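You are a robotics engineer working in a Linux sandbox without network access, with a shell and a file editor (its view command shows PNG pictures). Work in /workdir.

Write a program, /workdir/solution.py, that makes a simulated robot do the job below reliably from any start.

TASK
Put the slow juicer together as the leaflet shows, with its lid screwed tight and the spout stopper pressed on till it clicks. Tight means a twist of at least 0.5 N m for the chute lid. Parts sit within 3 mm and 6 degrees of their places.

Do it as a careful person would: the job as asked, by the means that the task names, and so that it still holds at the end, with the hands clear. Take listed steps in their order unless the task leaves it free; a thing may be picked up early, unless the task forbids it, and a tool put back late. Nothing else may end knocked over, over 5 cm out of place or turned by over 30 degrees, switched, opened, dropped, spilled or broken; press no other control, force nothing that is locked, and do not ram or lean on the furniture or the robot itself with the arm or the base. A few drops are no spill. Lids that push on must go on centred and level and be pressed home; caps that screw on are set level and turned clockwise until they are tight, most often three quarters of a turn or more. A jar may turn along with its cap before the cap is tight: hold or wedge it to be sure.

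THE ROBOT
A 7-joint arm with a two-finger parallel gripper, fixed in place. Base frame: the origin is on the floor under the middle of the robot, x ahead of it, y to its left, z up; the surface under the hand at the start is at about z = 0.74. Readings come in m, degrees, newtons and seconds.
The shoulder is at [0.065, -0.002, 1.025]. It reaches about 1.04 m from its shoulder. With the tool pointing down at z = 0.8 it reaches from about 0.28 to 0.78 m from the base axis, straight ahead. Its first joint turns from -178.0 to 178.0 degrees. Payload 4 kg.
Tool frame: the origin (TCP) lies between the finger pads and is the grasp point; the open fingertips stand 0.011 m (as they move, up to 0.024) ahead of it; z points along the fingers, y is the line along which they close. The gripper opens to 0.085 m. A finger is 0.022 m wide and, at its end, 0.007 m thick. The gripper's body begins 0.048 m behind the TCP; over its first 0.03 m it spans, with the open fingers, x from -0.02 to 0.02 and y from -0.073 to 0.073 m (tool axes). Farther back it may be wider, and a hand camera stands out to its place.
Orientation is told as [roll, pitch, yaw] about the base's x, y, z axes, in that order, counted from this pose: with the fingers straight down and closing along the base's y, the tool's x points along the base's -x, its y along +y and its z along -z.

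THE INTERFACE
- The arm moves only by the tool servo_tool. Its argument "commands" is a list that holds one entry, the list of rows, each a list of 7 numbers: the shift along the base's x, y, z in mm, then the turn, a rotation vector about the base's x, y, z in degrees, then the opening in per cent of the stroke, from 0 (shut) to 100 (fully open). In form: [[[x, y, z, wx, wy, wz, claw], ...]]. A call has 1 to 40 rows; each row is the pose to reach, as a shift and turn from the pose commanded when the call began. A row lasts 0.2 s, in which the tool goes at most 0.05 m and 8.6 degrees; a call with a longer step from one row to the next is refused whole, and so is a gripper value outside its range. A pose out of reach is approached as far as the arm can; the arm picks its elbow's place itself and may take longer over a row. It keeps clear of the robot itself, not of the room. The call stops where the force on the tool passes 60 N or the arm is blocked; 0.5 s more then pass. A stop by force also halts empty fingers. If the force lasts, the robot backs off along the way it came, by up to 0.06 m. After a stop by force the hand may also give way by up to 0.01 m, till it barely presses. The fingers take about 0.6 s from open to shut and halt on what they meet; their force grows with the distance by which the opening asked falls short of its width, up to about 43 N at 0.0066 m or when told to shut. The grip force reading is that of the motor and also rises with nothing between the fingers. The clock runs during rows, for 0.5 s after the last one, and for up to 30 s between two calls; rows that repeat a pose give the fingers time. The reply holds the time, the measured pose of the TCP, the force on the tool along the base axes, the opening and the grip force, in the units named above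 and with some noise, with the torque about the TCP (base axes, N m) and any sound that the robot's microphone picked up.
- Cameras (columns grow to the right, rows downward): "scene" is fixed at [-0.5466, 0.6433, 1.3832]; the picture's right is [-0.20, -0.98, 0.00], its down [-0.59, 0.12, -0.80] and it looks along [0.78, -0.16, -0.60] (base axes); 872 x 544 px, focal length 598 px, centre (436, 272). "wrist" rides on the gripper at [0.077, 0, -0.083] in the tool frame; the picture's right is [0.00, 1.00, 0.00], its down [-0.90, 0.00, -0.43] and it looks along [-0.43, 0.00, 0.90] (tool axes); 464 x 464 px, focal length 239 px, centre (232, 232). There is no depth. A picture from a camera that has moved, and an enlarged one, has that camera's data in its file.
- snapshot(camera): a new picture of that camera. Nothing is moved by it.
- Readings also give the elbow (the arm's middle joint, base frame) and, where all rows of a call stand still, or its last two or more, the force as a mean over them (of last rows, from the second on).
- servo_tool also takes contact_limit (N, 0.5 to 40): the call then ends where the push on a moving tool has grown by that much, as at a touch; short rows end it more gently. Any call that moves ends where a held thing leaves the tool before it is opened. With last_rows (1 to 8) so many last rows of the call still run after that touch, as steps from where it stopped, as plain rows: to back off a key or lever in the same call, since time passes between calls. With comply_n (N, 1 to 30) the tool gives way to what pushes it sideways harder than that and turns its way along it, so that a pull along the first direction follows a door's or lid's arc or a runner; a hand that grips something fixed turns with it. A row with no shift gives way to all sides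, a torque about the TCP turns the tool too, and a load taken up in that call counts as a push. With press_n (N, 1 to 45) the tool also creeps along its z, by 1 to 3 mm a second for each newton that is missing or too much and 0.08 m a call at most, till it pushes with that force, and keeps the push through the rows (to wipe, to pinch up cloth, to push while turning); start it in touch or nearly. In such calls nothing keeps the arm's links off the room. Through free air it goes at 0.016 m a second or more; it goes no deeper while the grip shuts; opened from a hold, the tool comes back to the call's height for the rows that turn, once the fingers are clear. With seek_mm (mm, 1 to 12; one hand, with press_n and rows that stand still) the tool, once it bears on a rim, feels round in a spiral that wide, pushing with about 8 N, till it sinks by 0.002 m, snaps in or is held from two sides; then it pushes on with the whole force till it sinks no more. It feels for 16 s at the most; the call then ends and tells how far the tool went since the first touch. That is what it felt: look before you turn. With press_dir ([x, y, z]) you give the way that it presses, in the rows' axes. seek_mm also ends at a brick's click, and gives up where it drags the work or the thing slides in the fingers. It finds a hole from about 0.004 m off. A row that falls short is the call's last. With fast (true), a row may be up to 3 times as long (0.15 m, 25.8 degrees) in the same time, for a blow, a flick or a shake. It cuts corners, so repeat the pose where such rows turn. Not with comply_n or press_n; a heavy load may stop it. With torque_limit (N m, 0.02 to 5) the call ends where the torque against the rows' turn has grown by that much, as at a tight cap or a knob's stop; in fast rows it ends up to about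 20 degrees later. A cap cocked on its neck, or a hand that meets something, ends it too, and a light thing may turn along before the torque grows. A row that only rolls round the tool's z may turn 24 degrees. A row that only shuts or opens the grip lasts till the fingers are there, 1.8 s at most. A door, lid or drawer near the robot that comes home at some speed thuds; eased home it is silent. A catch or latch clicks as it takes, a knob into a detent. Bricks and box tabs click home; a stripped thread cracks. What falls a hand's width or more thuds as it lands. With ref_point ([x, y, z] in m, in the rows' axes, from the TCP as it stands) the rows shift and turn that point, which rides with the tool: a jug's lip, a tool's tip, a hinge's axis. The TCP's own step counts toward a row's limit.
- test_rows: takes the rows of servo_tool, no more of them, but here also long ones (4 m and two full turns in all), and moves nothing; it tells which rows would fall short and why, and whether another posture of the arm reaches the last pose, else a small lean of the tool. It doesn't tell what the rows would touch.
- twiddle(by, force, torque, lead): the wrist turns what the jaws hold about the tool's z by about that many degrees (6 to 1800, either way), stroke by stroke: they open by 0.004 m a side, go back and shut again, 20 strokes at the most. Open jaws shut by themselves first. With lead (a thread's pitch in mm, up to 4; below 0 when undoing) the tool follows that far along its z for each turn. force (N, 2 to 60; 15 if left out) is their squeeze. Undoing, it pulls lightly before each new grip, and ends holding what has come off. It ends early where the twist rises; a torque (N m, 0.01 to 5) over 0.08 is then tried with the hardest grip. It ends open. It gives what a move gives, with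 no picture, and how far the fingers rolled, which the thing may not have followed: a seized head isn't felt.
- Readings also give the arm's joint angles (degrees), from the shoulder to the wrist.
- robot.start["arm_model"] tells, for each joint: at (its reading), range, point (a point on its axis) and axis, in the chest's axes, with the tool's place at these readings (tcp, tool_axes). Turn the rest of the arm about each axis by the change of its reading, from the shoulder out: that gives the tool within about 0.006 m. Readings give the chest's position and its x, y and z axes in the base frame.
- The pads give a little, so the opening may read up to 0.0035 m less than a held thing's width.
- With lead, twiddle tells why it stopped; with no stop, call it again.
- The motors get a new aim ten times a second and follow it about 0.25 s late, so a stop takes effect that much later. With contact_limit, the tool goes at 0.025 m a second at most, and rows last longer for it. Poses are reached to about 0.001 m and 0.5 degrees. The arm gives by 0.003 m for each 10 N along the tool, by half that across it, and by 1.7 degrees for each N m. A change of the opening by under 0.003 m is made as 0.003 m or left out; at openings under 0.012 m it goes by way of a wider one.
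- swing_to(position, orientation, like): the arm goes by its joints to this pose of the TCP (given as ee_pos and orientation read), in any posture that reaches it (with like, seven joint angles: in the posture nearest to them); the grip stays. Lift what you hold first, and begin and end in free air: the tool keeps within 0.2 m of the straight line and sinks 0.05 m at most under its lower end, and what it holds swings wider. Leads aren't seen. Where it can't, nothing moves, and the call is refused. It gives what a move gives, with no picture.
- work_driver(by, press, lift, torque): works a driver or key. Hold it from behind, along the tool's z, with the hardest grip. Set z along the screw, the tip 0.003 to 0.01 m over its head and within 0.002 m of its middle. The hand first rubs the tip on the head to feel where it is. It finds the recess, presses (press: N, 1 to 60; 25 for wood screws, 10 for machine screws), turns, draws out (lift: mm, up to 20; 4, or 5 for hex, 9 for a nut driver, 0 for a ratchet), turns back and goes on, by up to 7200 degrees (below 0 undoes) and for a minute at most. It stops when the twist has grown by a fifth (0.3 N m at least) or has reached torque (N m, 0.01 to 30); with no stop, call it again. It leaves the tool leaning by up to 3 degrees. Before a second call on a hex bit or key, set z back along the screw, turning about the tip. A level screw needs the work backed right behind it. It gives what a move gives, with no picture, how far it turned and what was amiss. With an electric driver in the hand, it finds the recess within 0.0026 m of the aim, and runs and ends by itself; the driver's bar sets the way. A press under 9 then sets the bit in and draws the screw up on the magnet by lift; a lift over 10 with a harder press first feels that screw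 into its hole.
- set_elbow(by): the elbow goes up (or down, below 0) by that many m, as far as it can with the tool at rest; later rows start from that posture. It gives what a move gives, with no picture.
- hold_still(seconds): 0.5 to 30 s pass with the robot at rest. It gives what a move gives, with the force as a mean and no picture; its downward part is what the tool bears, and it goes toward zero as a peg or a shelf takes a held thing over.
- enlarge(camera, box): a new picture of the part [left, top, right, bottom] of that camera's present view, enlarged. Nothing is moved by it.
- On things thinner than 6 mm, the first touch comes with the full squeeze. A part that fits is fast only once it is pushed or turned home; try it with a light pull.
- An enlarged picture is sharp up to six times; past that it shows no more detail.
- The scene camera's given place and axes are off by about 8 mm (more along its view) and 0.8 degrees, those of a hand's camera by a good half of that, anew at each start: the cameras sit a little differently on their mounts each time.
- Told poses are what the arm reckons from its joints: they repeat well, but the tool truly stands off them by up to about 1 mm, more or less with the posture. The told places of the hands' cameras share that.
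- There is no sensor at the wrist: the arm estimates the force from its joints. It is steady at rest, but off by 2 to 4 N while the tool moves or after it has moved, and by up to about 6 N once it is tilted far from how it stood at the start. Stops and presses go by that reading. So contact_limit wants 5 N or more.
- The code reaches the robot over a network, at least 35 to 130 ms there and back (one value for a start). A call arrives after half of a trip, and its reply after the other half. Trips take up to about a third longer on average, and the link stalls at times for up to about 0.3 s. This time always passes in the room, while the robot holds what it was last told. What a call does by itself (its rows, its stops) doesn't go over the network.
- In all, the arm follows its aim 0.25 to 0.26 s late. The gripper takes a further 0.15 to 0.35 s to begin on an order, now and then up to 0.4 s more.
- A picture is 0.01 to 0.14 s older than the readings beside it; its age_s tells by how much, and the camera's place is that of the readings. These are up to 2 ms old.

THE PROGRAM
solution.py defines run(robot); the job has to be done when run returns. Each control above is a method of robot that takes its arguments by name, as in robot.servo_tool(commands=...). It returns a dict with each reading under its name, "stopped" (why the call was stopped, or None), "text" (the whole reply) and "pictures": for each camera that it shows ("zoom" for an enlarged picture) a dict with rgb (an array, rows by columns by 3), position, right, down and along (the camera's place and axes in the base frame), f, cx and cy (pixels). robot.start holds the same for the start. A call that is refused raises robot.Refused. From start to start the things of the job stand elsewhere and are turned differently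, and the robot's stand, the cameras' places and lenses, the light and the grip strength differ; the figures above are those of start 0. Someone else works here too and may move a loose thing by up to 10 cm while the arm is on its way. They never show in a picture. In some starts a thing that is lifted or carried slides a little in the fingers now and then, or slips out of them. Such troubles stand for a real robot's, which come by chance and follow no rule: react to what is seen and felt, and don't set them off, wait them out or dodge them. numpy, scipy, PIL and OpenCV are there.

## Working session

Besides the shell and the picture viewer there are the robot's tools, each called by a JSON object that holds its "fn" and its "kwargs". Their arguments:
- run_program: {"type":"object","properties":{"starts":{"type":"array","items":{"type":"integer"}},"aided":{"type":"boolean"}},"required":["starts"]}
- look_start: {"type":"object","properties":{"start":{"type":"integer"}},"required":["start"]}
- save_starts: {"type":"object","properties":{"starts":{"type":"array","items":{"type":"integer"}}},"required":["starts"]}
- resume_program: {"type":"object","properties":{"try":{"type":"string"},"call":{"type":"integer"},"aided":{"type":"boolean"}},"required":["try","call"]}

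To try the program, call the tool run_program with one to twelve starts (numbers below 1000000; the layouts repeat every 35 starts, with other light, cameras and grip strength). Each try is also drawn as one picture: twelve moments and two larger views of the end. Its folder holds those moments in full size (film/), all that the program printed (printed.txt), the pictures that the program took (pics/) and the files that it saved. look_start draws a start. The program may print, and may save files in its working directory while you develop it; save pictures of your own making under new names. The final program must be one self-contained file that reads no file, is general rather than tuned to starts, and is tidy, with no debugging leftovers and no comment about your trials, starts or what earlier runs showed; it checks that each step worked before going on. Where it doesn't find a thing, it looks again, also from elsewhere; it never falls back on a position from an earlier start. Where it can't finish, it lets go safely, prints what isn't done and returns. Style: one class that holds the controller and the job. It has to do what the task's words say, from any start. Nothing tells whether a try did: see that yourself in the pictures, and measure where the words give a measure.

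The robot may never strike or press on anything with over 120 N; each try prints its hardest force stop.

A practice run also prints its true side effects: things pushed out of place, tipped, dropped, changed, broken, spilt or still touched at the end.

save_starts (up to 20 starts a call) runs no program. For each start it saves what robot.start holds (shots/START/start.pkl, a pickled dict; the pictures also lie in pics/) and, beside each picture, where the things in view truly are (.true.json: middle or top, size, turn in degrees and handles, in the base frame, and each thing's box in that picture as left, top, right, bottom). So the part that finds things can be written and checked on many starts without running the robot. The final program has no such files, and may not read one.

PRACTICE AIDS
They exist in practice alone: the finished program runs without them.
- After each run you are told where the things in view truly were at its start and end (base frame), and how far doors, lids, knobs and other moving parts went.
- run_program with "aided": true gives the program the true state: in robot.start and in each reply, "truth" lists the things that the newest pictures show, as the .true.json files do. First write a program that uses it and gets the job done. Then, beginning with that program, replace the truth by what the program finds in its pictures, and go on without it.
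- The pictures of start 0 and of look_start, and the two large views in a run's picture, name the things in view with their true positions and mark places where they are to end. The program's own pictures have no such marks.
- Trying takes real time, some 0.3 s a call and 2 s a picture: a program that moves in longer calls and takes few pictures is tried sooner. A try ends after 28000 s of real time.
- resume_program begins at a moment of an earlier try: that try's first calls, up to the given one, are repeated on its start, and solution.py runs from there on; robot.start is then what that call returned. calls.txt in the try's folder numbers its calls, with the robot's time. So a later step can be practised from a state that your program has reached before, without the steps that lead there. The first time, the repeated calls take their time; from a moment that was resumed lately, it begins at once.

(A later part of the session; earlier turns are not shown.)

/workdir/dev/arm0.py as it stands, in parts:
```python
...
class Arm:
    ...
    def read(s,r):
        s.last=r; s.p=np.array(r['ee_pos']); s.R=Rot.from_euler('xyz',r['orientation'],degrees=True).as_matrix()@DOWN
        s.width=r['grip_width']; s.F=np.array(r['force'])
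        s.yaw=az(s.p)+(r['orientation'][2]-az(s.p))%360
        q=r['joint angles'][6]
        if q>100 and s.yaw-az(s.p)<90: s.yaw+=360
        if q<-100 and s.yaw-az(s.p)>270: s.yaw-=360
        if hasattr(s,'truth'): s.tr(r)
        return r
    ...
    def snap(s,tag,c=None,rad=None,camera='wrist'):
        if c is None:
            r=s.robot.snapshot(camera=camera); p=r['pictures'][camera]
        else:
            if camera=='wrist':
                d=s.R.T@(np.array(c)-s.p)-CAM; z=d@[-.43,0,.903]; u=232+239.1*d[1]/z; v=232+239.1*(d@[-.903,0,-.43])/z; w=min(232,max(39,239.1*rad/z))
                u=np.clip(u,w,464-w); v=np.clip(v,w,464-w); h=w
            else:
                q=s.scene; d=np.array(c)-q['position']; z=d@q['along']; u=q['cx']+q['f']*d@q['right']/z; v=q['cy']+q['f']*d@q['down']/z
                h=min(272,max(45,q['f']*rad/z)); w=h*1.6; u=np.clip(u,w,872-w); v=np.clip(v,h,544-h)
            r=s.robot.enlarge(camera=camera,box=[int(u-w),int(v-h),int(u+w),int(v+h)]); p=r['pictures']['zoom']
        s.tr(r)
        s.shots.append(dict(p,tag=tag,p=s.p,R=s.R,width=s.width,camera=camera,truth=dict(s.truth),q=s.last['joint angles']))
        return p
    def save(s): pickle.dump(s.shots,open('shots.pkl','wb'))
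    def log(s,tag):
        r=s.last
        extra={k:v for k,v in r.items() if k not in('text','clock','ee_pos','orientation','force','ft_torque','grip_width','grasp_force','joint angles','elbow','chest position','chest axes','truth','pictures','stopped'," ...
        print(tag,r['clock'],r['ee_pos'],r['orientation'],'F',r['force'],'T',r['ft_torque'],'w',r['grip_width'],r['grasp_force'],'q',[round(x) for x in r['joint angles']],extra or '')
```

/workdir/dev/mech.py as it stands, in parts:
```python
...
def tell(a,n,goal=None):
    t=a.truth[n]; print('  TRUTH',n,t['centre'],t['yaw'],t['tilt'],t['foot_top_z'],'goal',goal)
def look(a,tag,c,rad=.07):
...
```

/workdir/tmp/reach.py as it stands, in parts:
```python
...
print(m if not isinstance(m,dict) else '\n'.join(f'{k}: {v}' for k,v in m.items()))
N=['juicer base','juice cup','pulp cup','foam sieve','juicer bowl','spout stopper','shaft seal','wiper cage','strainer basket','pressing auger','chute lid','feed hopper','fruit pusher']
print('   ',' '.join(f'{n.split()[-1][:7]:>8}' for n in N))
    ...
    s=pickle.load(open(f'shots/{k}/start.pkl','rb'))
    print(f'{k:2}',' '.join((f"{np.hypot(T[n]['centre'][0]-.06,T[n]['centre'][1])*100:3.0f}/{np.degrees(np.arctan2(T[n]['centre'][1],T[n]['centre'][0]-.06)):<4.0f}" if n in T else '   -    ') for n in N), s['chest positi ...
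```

View /workdir/tmp/a.png

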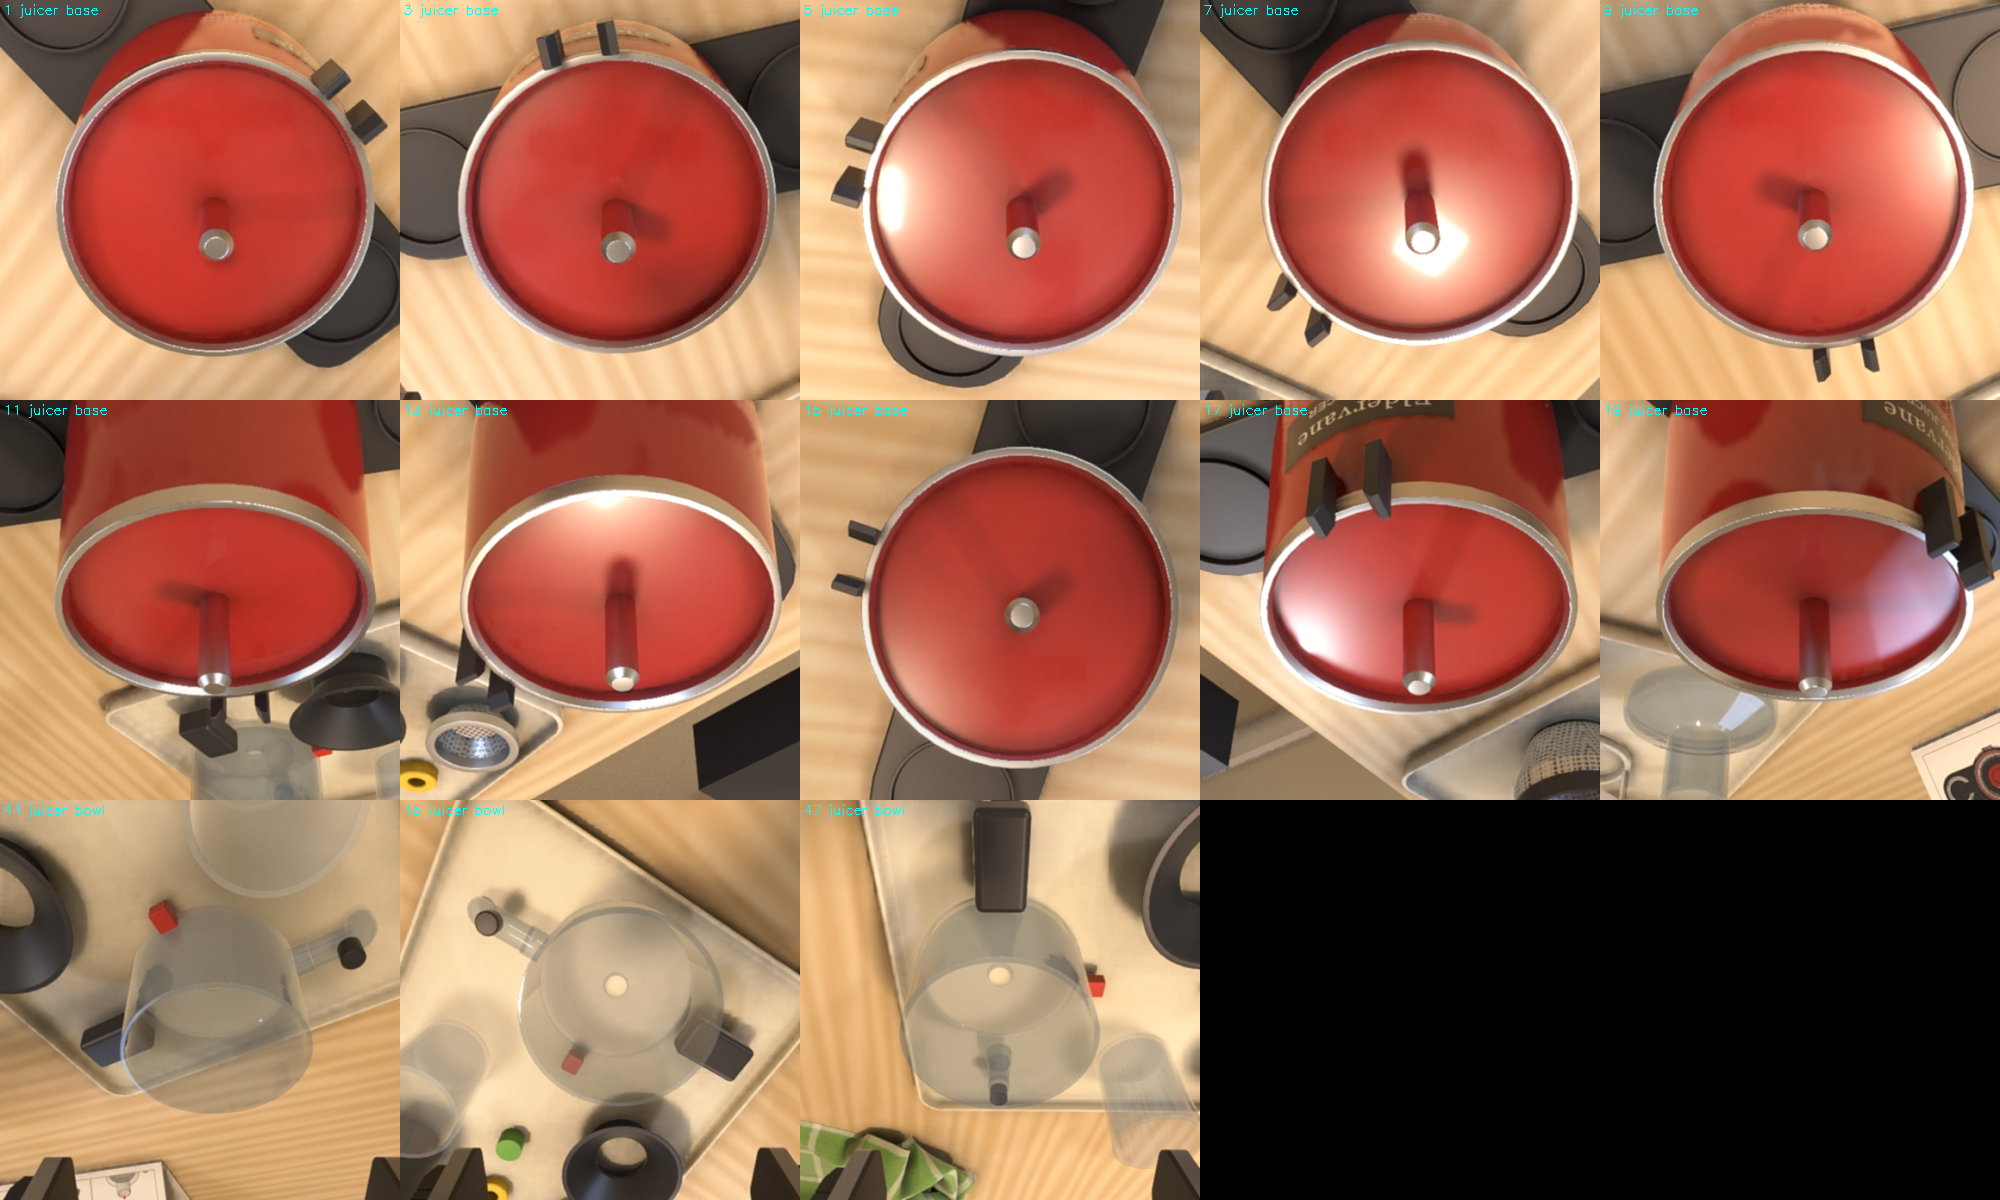

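```bash
mkdir -p /workdir/src; cd /workdir/src; cat > a_geom.py <<'E'
"""Puts the slow juicer together, part by part in the order of its leaflet.

Lengths are in mm and angles in degrees. A pose is a 4 x 4 matrix; a part's own frame has its
origin in the middle of its foot and z up its axis. Parts are found by matching the edges and
colours of simple solid models to the pictures of the hand camera.
"""
from types import SimpleNamespace

import cv2
import numpy as np
from numpy.linalg import inv, norm
from scipy.spatial import ConvexHull, cKDTree
from scipy.spatial.transform import Rotation

TABLE, TRAY = 740.0, 743.5
SHOULDER = np.array([60.0, 0.0, 1025.0])
UPPER_ARM, FOREARM, WRIST_TO_TCP = 421.0, 314.0, 310.0
STROKE = 85.3
DOWN = np.diag([-1.0, 1.0, -1.0, 1.0])


# ---------------------------------------------------------------- geometry

def pose(shift=(0, 0, 0), turn=(0, 0, 0)):
    """The pose, or stack of poses, with this translation and rotation vector."""
    shift, turn = np.broadcast_arrays(np.asarray(shift, float), np.asarray(turn, float))
    result = np.zeros(shift.shape[:-1] + (4, 4))
    result[..., :3, :3] = Rotation.from_rotvec(np.radians(turn)).as_matrix()
    result[..., :3, 3] = shift
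    result[..., 3, 3] = 1
    return result


def spin(angle):
    return pose(turn=(0, 0, angle))


def raised(at, height):
    return pose((0, 0, height)) @ at


def apply(at, points):
    return np.asarray(points) @ at[:3, :3].T + at[:3, 3]


def unit(vectors):
    return vectors / (norm(vectors, axis=-1, keepdims=True) + 1e-9)


def ring(angles):
    return np.stack([np.cos(angles), np.sin(angles), np.zeros_like(angles)], -1)


def heading(vector):
    return np.degrees(np.arctan2(vector[1], vector[0]))


def wrapped(angle):
    return (angle + 180) % 360 - 180


def turn_of(at):
    return Rotation.from_matrix(at[:3, :3]).as_rotvec(degrees=True)


def angle_between(a, b):
    return np.degrees(np.arccos(np.clip(unit(a) @ unit(b), -1, 1)))


def tilt_of(at):
    return np.degrees(np.arccos(np.clip(at[2, 2], -1, 1)))


def yaw_of(at):
    """The turn about the vertical that is left when the tilt is taken out."""
    return np.degrees(np.arctan2(at[1, 0] - at[0, 1], at[0, 0] + at[1, 1]))


def grid(*axes):
    return np.stack(np.meshgrid(*axes, indexing="ij"), -1).reshape(-1, len(axes)).astype(float)


def span(reach, step):
    return np.arange(-round(reach / step), round(reach / step) + 1) * step


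E
cat > b_parts.py <<'E'
# ---------------------------------------------------------------- the parts

def lathe(profile, edges, colour=None, x=0, clear=False, sides=True):
    """A solid of revolution about the vertical through (x, 0).

    profile lists its (radius, height) corners, edges those of them that show as a circle.
    """
    profile, centre = np.array(profile, float), np.array([x, 0.0, 0.0])
    skin = []
    for a, b in zip(profile, profile[1:]):
        count = int(norm(b - a) / 7) + 1
        for r, z in a + np.outer(np.arange(count) + 0.5, b - a) / count:
            skin.append(r * ring(np.linspace(0, 2 * np.pi, int(r) + 4, endpoint=False)) + (x, 0, z))
    return SimpleNamespace(profile=profile, circles=profile[list(edges)], centre=centre, faces=None,
                           colour=colour, clear=clear, sides=sides, skin=np.vstack(skin))


def block(xs, ys, zs, colour=None, rounding=(0, 0)):
    """A box; its upright edges at the low and the high end of x may be rounded."""
    corners = []
    for sx, sy, z in grid((-1, 1), (-1, 1), zs):
        r = rounding[int(sx > 0)]
        arc = r * (ring(np.linspace(0, np.pi / 2, 7 if r else 1)) - (1, 1, 0)) * (sx, sy, 0)
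        corners.append(arc + (xs[int(sx > 0)], ys[int(sy > 0)], z))
    corners = np.vstack(corners)
    faces = ConvexHull(corners).equations
    skin = grid(*[np.linspace(a + 2, b - 2, int((b - a) / 12) + 2) for a, b in (xs, ys, zs)])
    skin = skin[(skin @ faces[:, :3].T + faces[:, 3]).max(1) < 0]
    return SimpleNamespace(corners=corners, faces=faces, colour=colour, clear=False, skin=skin)


def grip(tip, width, opening, release, radius=0, floor=2.5, slope=0):
    """How a part is held: the fingertips at (radius, tip), no corner of them lower than floor."""
    return SimpleNamespace(**locals())


def seat(x, z, entry, drop=0):
    """Where a part's foot ends on the base, where it may first touch, and how far it is let slide."""
    return SimpleNamespace(**locals())


def part(name, solids, grip=None, seat=None, keyed=False):
    skin = np.vstack([solid.skin for solid in solids])
    radius, height = solids[0].profile.max(0)
    return SimpleNamespace(**locals())


BASE = part("base", [
    lathe([(66, 0), (66, 60), (64, 95), (60.5, 115), (0, 115)], (), "red", sides=False),
    lathe([(61, 115.5), (61, 122.5), (58, 122.5), (56.5, 119.5)], (0, 1, 2)),
    lathe([(6, 115), (6, 151.3), (4, 155), (0, 155)], (1, 2)),
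    block((-150, 150), (-44, 44), (0, 9.7), "black", (20, 40)),
    block((-12.5, -8), (-70, -61.5), (116, 146), "black"),
    block((8, 12.5), (-70, -61.5), (116, 146), "black"),
], keyed=True)
CUP = [(0, 0), (30, 0), (31.5, 85), (28.5, 85), (27, 4), (0, 4)]
JUICE_CUP = part("juice cup", [lathe(CUP, (1, 2, 3, 4), "pale", clear=True)],
                 grip(60, 62.4, 85, 76), seat(-108, 9.7, 14))
PULP_CUP = part("pulp cup", [lathe(CUP, (1, 2, 3), "black")],
                grip(60, 62.4, 85, 76), seat(108, 9.7, 14))
SIEVE = part("foam sieve", [
    lathe([(0, 0), (20, 0), (26.5, 16), (31.5, 17), (31.5, 24), (25.5, 24), (24, 16), (18, 2), (0, 2)],
          (3, 4, 5), "pale"),
], grip(16, 62.8, 84, 76), seat(-108, 79, 95))
BOWL = part("bowl", [
    lathe([(7, 0), (55.5, 0), (55.5, 75), (52.5, 75), (52.5, 4), (7, 4)], (1, 2, 3, 4, 5), clear=True),
    lathe([(7, 28), (7, 39), (0, 39)], (1,), "black", x=-88),
    block((55, 104), (-11, 11), (14, 34), "black"),
    block((-6, 6), (-69, -56), (7, 17), "red"),
], grip(48, 4, 26, 18, radius=54), seat(0, 115, 155), keyed=True)
STOPPER = part("spout stopper", [lathe([(7.5, 0), (10.5, 0), (10.5, 18), (0, 18)], (1, 2), "green")],
               grip(4.5, 20.8, 42, 32), seat(-88, 149, 155))
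SEAL = part("shaft seal", [
    lathe([(6.5, 0), (14, 0), (15, 1), (15, 11), (14, 12), (6.5, 12), (6.5, 0)], (0, 2, 3, 5), "yellow"),
], grip(3, 30, 50, 38), seat(0, 120, 155, drop=25))
CAGE = part("wiper cage", [
    lathe([(46, 49), (50.8, 49), (50.8, 58), (48, 58), (46, 55), (46, 49)], (0, 1, 2, 3), "pale"),
    lathe([(46, 0), (50.8, 0), (50.8, 8), (46, 8), (46, 0)], (0, 1, 2, 3), "pale"),
], grip(51, 6, 24, 14, radius=48.5), seat(0, 120, 190, drop=21))
BASKET = part("strainer basket", [
    lathe([(42, 53), (44.8, 66), (41.8, 66), (39, 53)], (0, 1, 2, 3), "black"),
    lathe([(39, 53), (27, 3), (16.5, 3), (16.5, 0), (30, 0), (42, 53)], (2, 4)),
], grip(56, 4.8, 24, 12, radius=43), seat(0, 120, 190, drop=16))
AUGER = part("auger", [
    lathe([(0, 0), (20, 0), (27, 38), (12, 48.5), (9, 48.5), (9, 60), (0, 60)], (2, 3, 5), "brown"),
], grip(50, 18, 40, 30, floor=48), seat(0, 132, 186))
LID = part("chute lid", [
    lathe([(59.5, 0), (59.5, 13), (58.5, 14.3), (23.5, 30), (23.5, 80), (21, 80), (21, 28), (56.3, 10)],
          (0, 2, 4, 5, 6, 7), "pale", clear=True),
], grip(50, 47.2, 70, 62, floor=33), seat(0, 180, 193, drop=5))
HOPPER = part("hopper", [
    lathe([(24.5, 0), (27.5, 0), (27.5, 19), (46.5, 38.5), (46.5, 40), (43, 40), (21, 17), (21, 14),
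           (24.5, 14), (24.5, 0)], (0, 1, 4, 5, 6), "black"),
], grip(26, 5.6, 30, 22, radius=32.3, slope=44), seat(0, 246, 260))
PUSHER = part("pusher", [
    lathe([(0, 0), (20, 0), (20, 62), (26, 63), (26, 66), (13, 72), (13, 84), (16, 90), (15, 96), (0, 96)],
          (1, 4, 7, 8), "red"),
], grip(79, 31.6, 54, 46, floor=73), seat(0, 206, 286))
STEPS = [JUICE_CUP, PULP_CUP, SIEVE, BOWL, STOPPER, SEAL, CAGE, BASKET, AUGER, LID, HOPPER, PUSHER]


E
cat > c_arm.py <<'E'
# ---------------------------------------------------------------- the arm and its hand

def tip_ahead(opening):
    """How far the fingertips stand ahead of the TCP: the fingers swing on parallel links."""
    return np.sqrt(57.15 ** 2 - (opening / 2 - 6.2) ** 2) - 33.15


def hand_balls(opening):
    """Balls (x, y, z, radius) that fill the fingers, the hand and its camera, in the tool frame."""
    half, tip = opening / 2, tip_ahead(opening)
    side = [(x, half + r, tip - back, r) for x in (-7, 7) for r, back in ((4, 4), (5, 17), (6, 30))]
    side += [(0, half + 17, tip - 52, 14), (0, half / 2 + 37, tip / 2 - 61, 14), (0, 58, -72, 14),
             (70, 25, -100, 20)]
    body = [(0, 0, -68, 20)] + [(0, 0, -back, 44) for back in range(115, 340, 40)]
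    return np.vstack([side, np.array(side) * (1, -1, 1, 1), body])


def wrist_of(tool):
    return apply(tool, (0, 0, -WRIST_TO_TCP)) - SHOULDER


def roll_of(tool):
    """About what the last joint reads at this pose."""
    return wrapped(yaw_of(tool @ DOWN) - heading(wrist_of(tool)) - 180)


def strain(tool):
    """0 for an easy pose of the tool, more towards the arm's limits, infinite beyond them."""
    wrist = wrist_of(tool)
    stretch, roll = norm(wrist), abs(roll_of(tool))
    if stretch > 724 or norm(wrist[:2]) < 230 or roll > 140:
        return np.inf
    slope = np.arcsin(wrist[2] / stretch) - np.arccos(
        min(1, (stretch ** 2 + FOREARM ** 2 - UPPER_ARM ** 2) / (2 * stretch * FOREARM)))
    bend = angle_between(np.append(np.cos(slope) * unit(wrist[:2]), np.sin(slope)), tool[:3, 2])
    if bend > 112:
        return np.inf
    return max(0, stretch - 705) / 8 + max(0, bend - 102) / 4 + (roll / 100) ** 4


def way_between(start, goal):
    """Poses one row apart that lead the wrist round the shoulder from start to goal."""
    def split(tool):
        wrist, level = wrist_of(tool), tool @ DOWN
        return np.array([heading(wrist), norm(wrist[:2]), tool[2, 3], roll_of(tool),
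                         *turn_of(spin(-yaw_of(level)) @ level)])

    def join(bearing, radius, height, roll, *lean):
        tool = spin(bearing + roll + 180) @ pose((0, 0, height), lean) @ DOWN
        radius = min(radius, np.sqrt(max(728 ** 2 - wrist_of(tool)[2] ** 2, 0)))
        tool[:2, 3] = (radius * ring(np.radians(bearing)) - wrist_of(tool))[:2]
        return tool

    a, b = split(start), split(goal)
    count = 1
    while True:
        way = [start] + [join(*(a + (b - a) * i / count)) for i in range(1, count + 1)]
        longest = max(max(norm(q[:3, 3] - p[:3, 3]) / 40, norm(turn_of(q @ inv(p))) / 7.5)
                      for p, q in zip(way, way[1:]))
        if longest <= 1 or count > 200:
            return way[1:]
        count = int(count * longest) + 1


E
cat > /workdir/dev/aided.py <<'E'
import pickle
for f in ('a_geom','b_parts','c_arm'): exec(open(f'/workdir/src/{f}.py').read())
np.set_printoptions(precision=1,suppress=True,linewidth=200)
TN={'base':'juicer base','bowl':'juicer bowl','auger':'pressing auger','hopper':'feed hopper','pusher':'fruit pusher'}
class Job:
    def __init__(s,robot):
        s.robot=robot; s.truth={}; s.shots=[]; s.read(robot.start); s.opening=STROKE; s.at={}; s.held=None; s.load=None
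        p=robot.start['pictures']['wrist']; C=np.eye(4); C[:3,:3]=np.stack([p['right'],p['down'],p['along']],1); C[:3,3]=np.array(p['position'])*1e3
        s.mount=inv(s.tool)@C; s.f=p['f']
    def read(s,r):
        for t in r.get('truth') or []: s.truth[t['name']]=t
        if 'ee_pos' not in r: return r
        s.last=r; s.tool=pose(np.array(r['ee_pos'])*1e3,Rotation.from_euler('xyz',r['orientation'],degrees=True).as_rotvec(degrees=True))@DOWN
        s.width=r['grip_width']*1e3; s.force=np.array(r['force']); return r
    def follow(s,way,**k):
        for i in range(0,len(way),40):
            rows=[[*(q[:3,3]-s.tool[:3,3]),*turn_of(q@inv(s.tool)),min(100,100*s.opening/STROKE)] for q in way[i:i+40]]
            r=s.read(s.robot.servo_tool(commands=[np.array(rows).tolist()],**k))
            if r.get('heard'): print('   heard',r['heard'],r['clock'])
            if r['stopped']:
                if 'as much as was asked' not in r['stopped']: print('   STOP',r['clock'],r['stopped'],s.tool[:3,3])
                return False
        e=norm(s.tool[:3,3]-way[-1][:3,3])
        if e>4 and not k: print('   off by',e,r['joint angles'])
        return True
    def move(s,goal,**k): return s.follow(way_between(s.tool,goal),**k)
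    def fingers(s,w): s.opening=w; s.follow([s.tool]*2)
    def cloud(s,*without):
        return np.vstack([apply(s.at[p.name],p.skin) for p in [BASE]+STEPS if p.name in s.at and not any(p is w for w in without)]+[[[0,0,0]]])
    def travel(s,goal):
        cloud=s.cloud(s.load); balls=hand_balls(s.width)
        if s.load: balls=np.vstack([balls,np.c_[apply(s.held,s.load.skin[::7]),np.full(len(s.load.skin[::7]),5)]])
        z=max(s.tool[2,3],goal[2,3])
        for q in way_between(s.tool,goal):
            c=apply(q,balls[:,:3]); near=norm(c[:,None,:2]-cloud[None,::5,:2],axis=2)<balls[:,3:]+25
            z=max(z,(np.where(near,cloud[::5,2],760).max(1)+25-(c[:,2]-balls[:,3]-q[2,3])).max())
        way=[s.tool]
        for q in (raised(s.tool,z-s.tool[2,3]),raised(goal,z-goal[2,3]),goal): way+=way_between(way[-1],q)
        return s.follow(way[1:])
    def snap(s,tag,c=None,rad=None):
        if c is None: r=s.robot.snapshot(camera='wrist'); p=r['pictures']['wrist']
        else:
            d=apply(inv(s.tool@s.mount),c); w=np.clip(s.f*rad/d[2],39,232); u,v=np.clip(232+s.f*d[:2]/d[2],w,464-w)
            r=s.robot.enlarge(camera='wrist',box=[int(u-w),int(v-w),int(u-w)+int(2*w),int(v-w)+int(2*w)]); p=r['pictures']['zoom']
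        s.read(r); s.shots.append(dict(p,tag=tag,tool=s.tool,width=s.width,truth=dict(s.truth),fresh=[t['name'] for t in r.get('truth') or []],held=s.held,q=s.last['joint angles']))
    def true(s,p):
        t=s.truth[TN.get(p.name,p.name)]; off={'base':2,'bowl':7}.get(p.name,0)
        z=t['foot_top_z'][0]*1e3
        return pose((*np.array(t['centre'][:2])*1e3,TRAY if abs(z-744)<1.1 else z),(0,0,t['yaw']))@pose((0,off,0)),t['tilt']
    def view_pose(s,target,dist,roll,lean=0):
        b=heading(target-SHOULDER)
        for l in range(lean,60,3):
            T=spin(b)@pose(turn=(0,-l,0))@spin(180+roll)@DOWN
            T[:3,3]=target-apply(T@s.mount,dist*unit(np.array([0,-.22,1])))
            if strain(T)-(roll_of(T)/100)**4<1: return T
    def crowding(s,tool,opening,tree):
        b=hand_balls(opening); c=apply(tool,b[:,:3]); gap=np.minimum(tree.query(c)[0],tree.query(c+(0,0,25))[0])-b[:,3]
        return (np.maximum(0,12-gap)**2).sum()/60
    def plan(s,p,at,goal):
        g=p.grip; tree=cKDTree(s.cloud(p)); best=(np.inf,None,None)
        up0=max(25,TRAY+110-at[2,3]); up1=p.seat.entry+25-p.seat.z-p.seat.drop
        def cost(T,w,up):
            c=max(strain(T),strain(raised(T,up)))
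            return c if c==np.inf else c+s.crowding(T,w,tree)
        for lean in sorted(span(45,5),key=abs):
            if abs(lean)/4>best[0]: break
            tip=max(g.tip,g.floor+11*abs(np.sin(np.radians(lean))))
            if tip>p.height-3.5: continue
            for flip in (0,180) if g.radius else (0,):
                G=pose((0,g.radius,tip),(-g.slope,0,0))@pose((0,0,6),(0,0,flip))@pose(turn=(0,lean,0))@DOWN@pose((0,0,6-tip_ahead(g.width)))
                holds=[spin(y)@G for y in range(0,360,10)]
                a=np.array([cost(at@h,g.opening,up0) for h in holds]); b=np.array([cost(goal@h,g.release,up1) for h in holds])
                i,j=(np.argmin(a+b),)*2 if p.keyed else (a.argmin(),b.argmin())
                if a[i]+b[j]+abs(lean)/4<best[0]: best=(a[i]+b[j]+abs(lean)/4,at@holds[i],goal@holds[j],lean,a[i],b[j])
        return best
    def rel(s,p):
        T,t=s.true(p); d=inv(s.at['base'])@T
        return f'{d[:3,3]-(p.seat.x,0,p.seat.z)} tilt {t} yaw {yaw_of(d):.0f}'
    def fit(s,p):
        n=p.name; g=p.grip; mid=(0,0,p.height/2); rad=(105 if p.keyed else max(p.radius,p.height*.6))+15
        base=s.at['base']; goal=base@pose((p.seat.x,0,p.seat.z+p.seat.drop))
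        if p is STOPPER: goal[:2,3]=apply(s.at['bowl'],(-88,0,0))[:2]
        if p is SIEVE: goal[:2,3]=s.at['juice cup'][:2,3]
        at=s.at[n]; pl=s.plan(p,at,goal)
        if pl[0]>15 and p.keyed:
            pl,goal=min(((s.plan(p,at,goal@spin(a)),goal@spin(a)) for a in (45,-45,135,180,-135)),key=lambda x:x[0][0]); print('   two stages')
        if pl[1] is None: print(n,'no plan'); return None
        print(n,s.last['clock'],'lean',pl[3],'costs %.1f %.1f rolls %.0f %.0f'%(*pl[4:],roll_of(pl[1]),roll_of(pl[2])))
        _,pick,put=pl[:3]; s.opening=g.opening
        def moved(tag):
            T,t=s.true(p)
            if norm(T[:3,3]-at[:3,3])>4: print('   MOVED',tag,T[:3,3]-at[:3,3],yaw_of(T)-yaw_of(at),t); s.at[n]=T; return True
        s.travel(raised(pick,max(50,TRAY+135-pick[2,3]))); s.snap(n+'|wide'); s.snap(n+'|hover',apply(at,mid),rad)
        if moved('hover'): return False
        ok=s.move(pick,contact_limit=8); s.snap(n+'|at',apply(at,mid),rad)
        if moved('at') or not ok: print('   ok',ok,s.tool[2,3]-pick[2,3]); s.move(raised(s.tool,80)); return False
        s.fingers(0); s.held=inv(s.tool)@at; s.load=p; w=s.width; q0=s.last['joint angles']
        over=raised(put,p.seat.entry+25-p.seat.z-p.seat.drop)
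        ok=s.move(raised(s.tool,15)) and s.travel(over) and s.move(over); s.snap(n+'|held',apply(s.tool@s.held,(0,0,p.height/2-15)),rad+25)
        T,t=s.true(p); err=T[:3,3]-(s.tool@s.held)[:3,3]
        print('   w %.1f %.1f F %.0f'%(w,s.width,s.last['grasp_force']),'in hand',err,'tilt',t,'q',np.round(q0)[[2,3,5,6]],np.round(s.last['joint angles'])[[2,3,5,6]])
        if not ok or s.width<g.width-3:
            s.robot.hold_still(seconds=2); s.snap(n+'|lost'); s.read(s.robot.snapshot(camera='scene')); T,t=s.true(p); s.load=s.held=None
            print('   LOST at',s.tool[:3,3],'from',at[:3,3],'now',T[:3,3],t); s.at[n]=T; s.opening=85
            for r in (-60,60): s.travel(s.view_pose(np.r_[T[:2,3],770],300,r)); s.snap(n+'|lost')
            return False if t<8 else None
        if abs(err).max()>1.6 and t<3 : put=pose(-err)@put; s.move(pose(-err)@over)
        s.move(raised(put,-3 if p.seat.drop<10 else 0),contact_limit=8 if p is not SEAL else 30); print('   short %.1f'%(s.tool[2,3]-put[2,3]),s.force)
        if p is STOPPER:
            inw=base[:3,0]; aim=s.tool.copy(); t0=s.tool.copy(); 
            for i in range(25):
                r=s.read(s.robot.servo_tool(commands=[[[*(inw[:2]*1.5),-1.5,0,0,0,0]]]))
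                if r.get('heard') or s.force[2]>45: break
            print('   push',i,r.get('heard'),s.force@inw,s.force[2],(s.tool-t0)[:3,3])
            s.read(s.robot.servo_tool(commands=[[[*(-inw[:2]*1.5*i),1.2*i,0,0,0,0]]]))
        s.fingers(g.release); s.load=s.held=None
        if p is SEAL:
            s.move(raised(s.tool,22)); s.fingers(16); T=spin(yaw_of(s.tool@DOWN))@DOWN; T[:3,3]=apply(base,(0,0,185)); s.move(T); s.follow([s.tool]*12,press_n=32); print('   pressed',s.tool[2,3]-740,s.force)
        if p is LID:
            T=spin(heading(base[:3,3]-SHOULDER)+180+115)@DOWN; T[:3,3]=apply(base,(0,0,250)); s.move(T); s.fingers(0); t0=s.last['ft_torque'][2]; y0=roll_of(s.tool)
            s.follow([s.tool@spin(6*i) for i in range(1,35)],press_n=8,torque_limit=.5); y1=roll_of(s.tool); L=[]
            for i in range(12):
                r=s.read(s.robot.servo_tool(commands=[[[0,0,-.1,0,0,-4,0]]])); L.append('%.2f/%.0f'%(r['ft_torque'][2]-t0,s.truth['chute lid']['yaw']))
            print('   turned %.0f'%(y0-y1),*L); s.fingers(g.release)
        if p is HOPPER: s.move(s.tool@pose((0,0,-30)))
        s.move(raised(s.tool,40))
        s.travel(s.view_pose(apply(goal,mid),200,np.clip(roll_of(s.tool),-100,100))); s.snap(n+'|done',apply(goal,mid),max(rad,50)); print('   done',s.rel(p))
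        T,t=s.true(p); s.at[n]=T
        if p.keyed and abs(wrapped(yaw_of(T)-yaw_of(base)))>6: return False
        return True
    def run(s):
        for p in [BASE]+STEPS:
            if TN.get(p.name,p.name) in s.truth: s.at[p.name]=s.true(p)[0]
        c=apply(s.at['base'],(0,0,100))
        for roll,d in ((110,330),(40,230),(-40,330),(-110,230)):
            s.travel(s.view_pose(c,d,roll)); s.snap('base|wide'); s.snap('base|cal',c,110)
        for a in (-33,33):
            t=SHOULDER+apply(spin(a),c-SHOULDER); t[:2]=SHOULDER[:2]+unit((t-SHOULDER)[:2])*(norm((c-SHOULDER)[:2])+60); t[2]=760
            s.travel(s.view_pose(t,430,0,15)); s.snap('survey|wide')
        for p in [BASE]+STEPS:
            T=s.true(p)[0]
            if p.name in s.at and norm((T-s.at[p.name])[:3,3])>3: print('   MOVED early',p.name,(T-s.at[p.name])[:3,3])
            s.at[p.name]=T
        for p in STEPS:
            for k in range(4):
                r=s.fit(p)
                if r is not False: break
            if r is None and p in (BOWL,LID): break
def run(robot):
    j=Job(robot)
    try: j.run()
    finally: pickle.dump(j.shots,open('shots.pkl','wb')); print('\n'*3+' '*3000)
E
cd /workdir; cat > solution.py <<'E'
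import sys; sys.path.insert(0,'/workdir/dev')
from aided import run
E
sed -i 's/if r is None and p in (BOWL,LID)/if r is None and (p is BOWL or p is LID)/' dev/aided.py
python -c "import solution"
```

```text
(no output)
```

{"fn": "run_program", "kwargs": {"starts": [17], "aided": true}}

```text
start 17: the program ran to its end; ended at 331 s after 238 calls; force stops 0; side effects: none; picture: runs/013_start17/film.png
truly, at the start (base frame, m): juicer base middle [0.321, 0.569, 0.817], turned 15.0 degrees; juice cup middle [0.038, 0.817, 0.786], turned -47.0 degrees; pulp cup middle [-0.035, 0.753, 0.786], turned -47.0 degrees; foam sieve middle [0.072, 0.628, 0.756], turned -47.0 degrees; juicer bowl middle [0.167, 0.829, 0.781], turned -47.0 degrees; shaft seal middle [0.016, 0.689, 0.75], turned -47.0 degrees; wiper cage middle [0.579, 0.288, 0.773], turned -45.0 degrees; strainer basket middle [0.438, 0.345, 0.777], turned -45.0 degrees; pressing auger middle [0.439, 0.241, 0.774], turned -45.0 degrees; feed hopper middle [0.138, 0.698, 0.764], turned -47.0 degrees; fruit pusher middle [0.512, 0.193, 0.792], turned -45.0 degrees; spout stopper middle [0.054, 0.734, 0.753], turned -47.0 degrees; chute lid middle [0.542, 0.432, 0.784], turned -45.0 degrees
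truly, at the end (base frame, m): juicer base middle [0.321, 0.569, 0.817], turned 15.0 degrees; juice cup middle [0.217, 0.544, 0.792], turned -84.0 degrees; pulp cup middle [0.425, 0.599, 0.792], turned -105.0 degrees; foam sieve middle [0.217, 0.545, 0.831], turned -84.0 degrees; juicer bowl middle [0.322, 0.564, 0.893], turned 13.0 degrees; wiper cage middle [0.321, 0.572, 0.889], turned -6.0 degrees; strainer basket middle [0.322, 0.572, 0.893], turned -17.0 degrees; pressing auger middle [0.32, 0.571, 0.902], turned -16.0 degrees; feed hopper middle [0.127, 0.699, 0.778], turned -63.0 degrees; fruit pusher middle [0.32, 0.57, 0.986], turned -6.0 degrees; spout stopper middle [0.236, 0.551, 0.898], turned -116.0 degrees; chute lid middle [0.321, 0.571, 0.96], turned -169.0 degrees
```

```bash
cd /workdir; grep -v '^ *$' runs/013_start17/printed.txt | cut -c1-220
```

```text
juice cup 21.7 lean 25 costs 0.2 0.0 rolls 2 -25
   w 61.6 61.6 F 38 in hand [1.3 0.1 0.1] tilt 0 q [-0. 42. 47.  2.] [ 18. 106.  18. -26.]
   short -0.1 [-0.7 -1.   5.1]
   done [0.1 1.  0.3] tilt 0 yaw -100
pulp cup 42.3 lean 15 costs 0.2 0.0 rolls -5 -27
   w 61.6 61.6 F 37 in hand [ 0.5 -0.2 -0.2] tilt 0 q [ 2. 44. 58. -4.] [ 12.  60.  54. -24.]
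   short -0.7 [-0.7  0.   4.1]
   done [0.2 0.1 0.3] tilt 0 yaw -120
foam sieve 63.5 lean 0 costs 0.0 0.1 rolls 4 -19
   w 62.0 62.0 F 37 in hand [-0.3  0.6 -0. ] tilt 1 q [-0. 63. 59.  4.] [  8.  73.  65. -15.]
   short 0.5 [-1.2 -0.9  7.5]
   done [1.3 1.7 0. ] tilt 0 yaw -99
bowl 83.9 lean 30 costs 0.0 0.1 rolls -45 55
   w 5.6 5.6 F 37 in hand [ 1.8 -6.8  0. ] tilt 1 q [ 21.  44.  49. -48.] [-20.  70.  53.  58.]
   short 6.4 [-0.9  1.1 -1.2]
   done [-1.5  2.1 -2. ] tilt 5 yaw 6
spout stopper 107.7 lean 10 costs 0.0 0.0 rolls 24 -19
   w 20.8 20.8 F 38 in hand [-1.   0.2  0.9] tilt 1 q [-11.  43.  60.  21.] [  3.  82.  56. -19.]
   short -1.2 [-2.2 -0.5  3.1]
   push 13 snap -25.076675658459987 22.5 [ 1.1  8.2 -9.4]
   off by 4.027406113120387 [74.4, 33.0, 1.9, 80.1, 2.1, 57.9, -18.7]
   done [1.  1.6 0. ] tilt 0 yaw -131
shaft seal 140.2 lean 0 costs 0.6 0.6 rolls -1 40
   w 29.6 29.6 F 38 in hand [-0.5  0.2  0.4] tilt 0 q [-6. 40. 71. -2.] [-7. 49. 82. 37.]
   short 2.1 [0.1 0.8 6.3]
   pressed 156.70000000000005 [-4.6 -7.7 30.4]
   off by 23.44802763560304 [62.2, 50.3, -8.0, 53.3, 6.4, 76.9, 36.6]
   done [-0.2  1.2  0. ] tilt 0 yaw -50
wiper cage 169.1 lean 0 costs 0.0 0.6 rolls 1 4
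   w 6.0 6.0 F 37 in hand [ 0.7  0.1 -0.4] tilt 0 q [ 8. 72. 58.  5.] [-1. 34. 97.  4.]
   short 0.3 [-1.   0.6  0.4]
   done [ 0.3 -1.   0. ] tilt 0 yaw -21
strainer basket 191.4 lean 0 costs 0.0 1.9 rolls -2 6
   w 4.8 4.8 F 35 in hand [-1.1  0.5  0.3] tilt 0 q [ 5. 91. 48.  1.] [-1. 36. 96.  5.]
   short -0.3 [-0.5  0.7  0.8]
   done [ 0.5 -0.1  0. ] tilt 0 yaw -32
auger 212.3 lean 0 costs 0.0 0.0 rolls 3 -0
   w 17.6 17.6 F 37 in hand [-0.7  0.  -0.4] tilt 1 q [  8. 104.  40.  10.] [ 0. 36. 95. -0.]
   short -1.1 [ 0.  -0.5  2. ]
   done [-0.4  0.2  0. ] tilt 0 yaw -31
chute lid 235.1 lean 0 costs 0.0 0.0 rolls 3 -0
   w 48.0 48.0 F 38 in hand [-0.2  1.   0. ] tilt 0 q [ 6. 55. 67.  6.] [ 2. 35. 97.  0.]
   short -1.7 [ 0.1 -0.7  2.4]
   STOP 263.6 stopped in row 23: the torque grew by the amount asked; the commanded pose is now the measured one [322.  571.5 985.5]
   turned 133 0.54/-160 0.67/-165 0.68/-169 0.94/-170 0.71/-170 0.53/-170 0.47/-170 0.80/-170 0.76/-170 0.62/-170 0.55/-170 0.74/-170
   done [ 1.5 -0.3  0. ] tilt 0 yaw 175
hopper 276.4 lean 0 costs 0.0 0.0 rolls -3 5
   MOVED at [ -4.    1.  -30.5] -11.000000000000014 55
   ok True -0.09133859308030878
hopper 287.6 lean 0 costs 0.0 0.0 rolls -4 5
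   MOVED hover [-10.  -2.  -3.] -4.999999999999993 65
hopper 288.8 lean 0 costs 0.0 0.0 rolls 0 5
   ok False 22.20866140691976
hopper 296.6 lean 0 costs 0.0 0.0 rolls 0 5
   ok False 22.708661406919873
pusher 304.3 lean 15 costs 0.0 0.0 rolls 2 -1
   w 31.6 31.6 F 38 in hand [-1.  -0.3  0.4] tilt 0 q [  6. 111.  24.  10.] [-4. 40. 90. -1.]
   short -2.9 [-0.1  0.6  1.2]
   done [-0.7 -0.8 -8. ] tilt 0 yaw -21
```

```bash
cd /workdir; python - <<'E'
s=open('dev/aided.py').read()
s=s.replace("G=pose((0,g.radius,tip),(-g.slope,0,0))@pose((0,0,6),(0,0,flip))@pose(turn=(0,lean,0))@DOWN@pose((0,0,6-tip_ahead(g.width)))","d=.65*(p.height-tip); G=pose((0,g.radius,tip),(-g.slope,0,0))@pose((0,0,d*np.cos(np.radians(lean))),(0,0,flip))@pose(turn=(0,lean,0))@DOWN@pose((0,0,d-tip_ahead(g.width)))")
s=s.replace("s.travel(raised(pick,max(50,TRAY+135-pick[2,3])))","s.travel(raised(pick,max(50,TRAY+135-pick[2,3])) if not g.slope else pick@pose((0,0,-70)))")
open('dev/aided.py','w').write(s)
E
```

```text
(no output)
```

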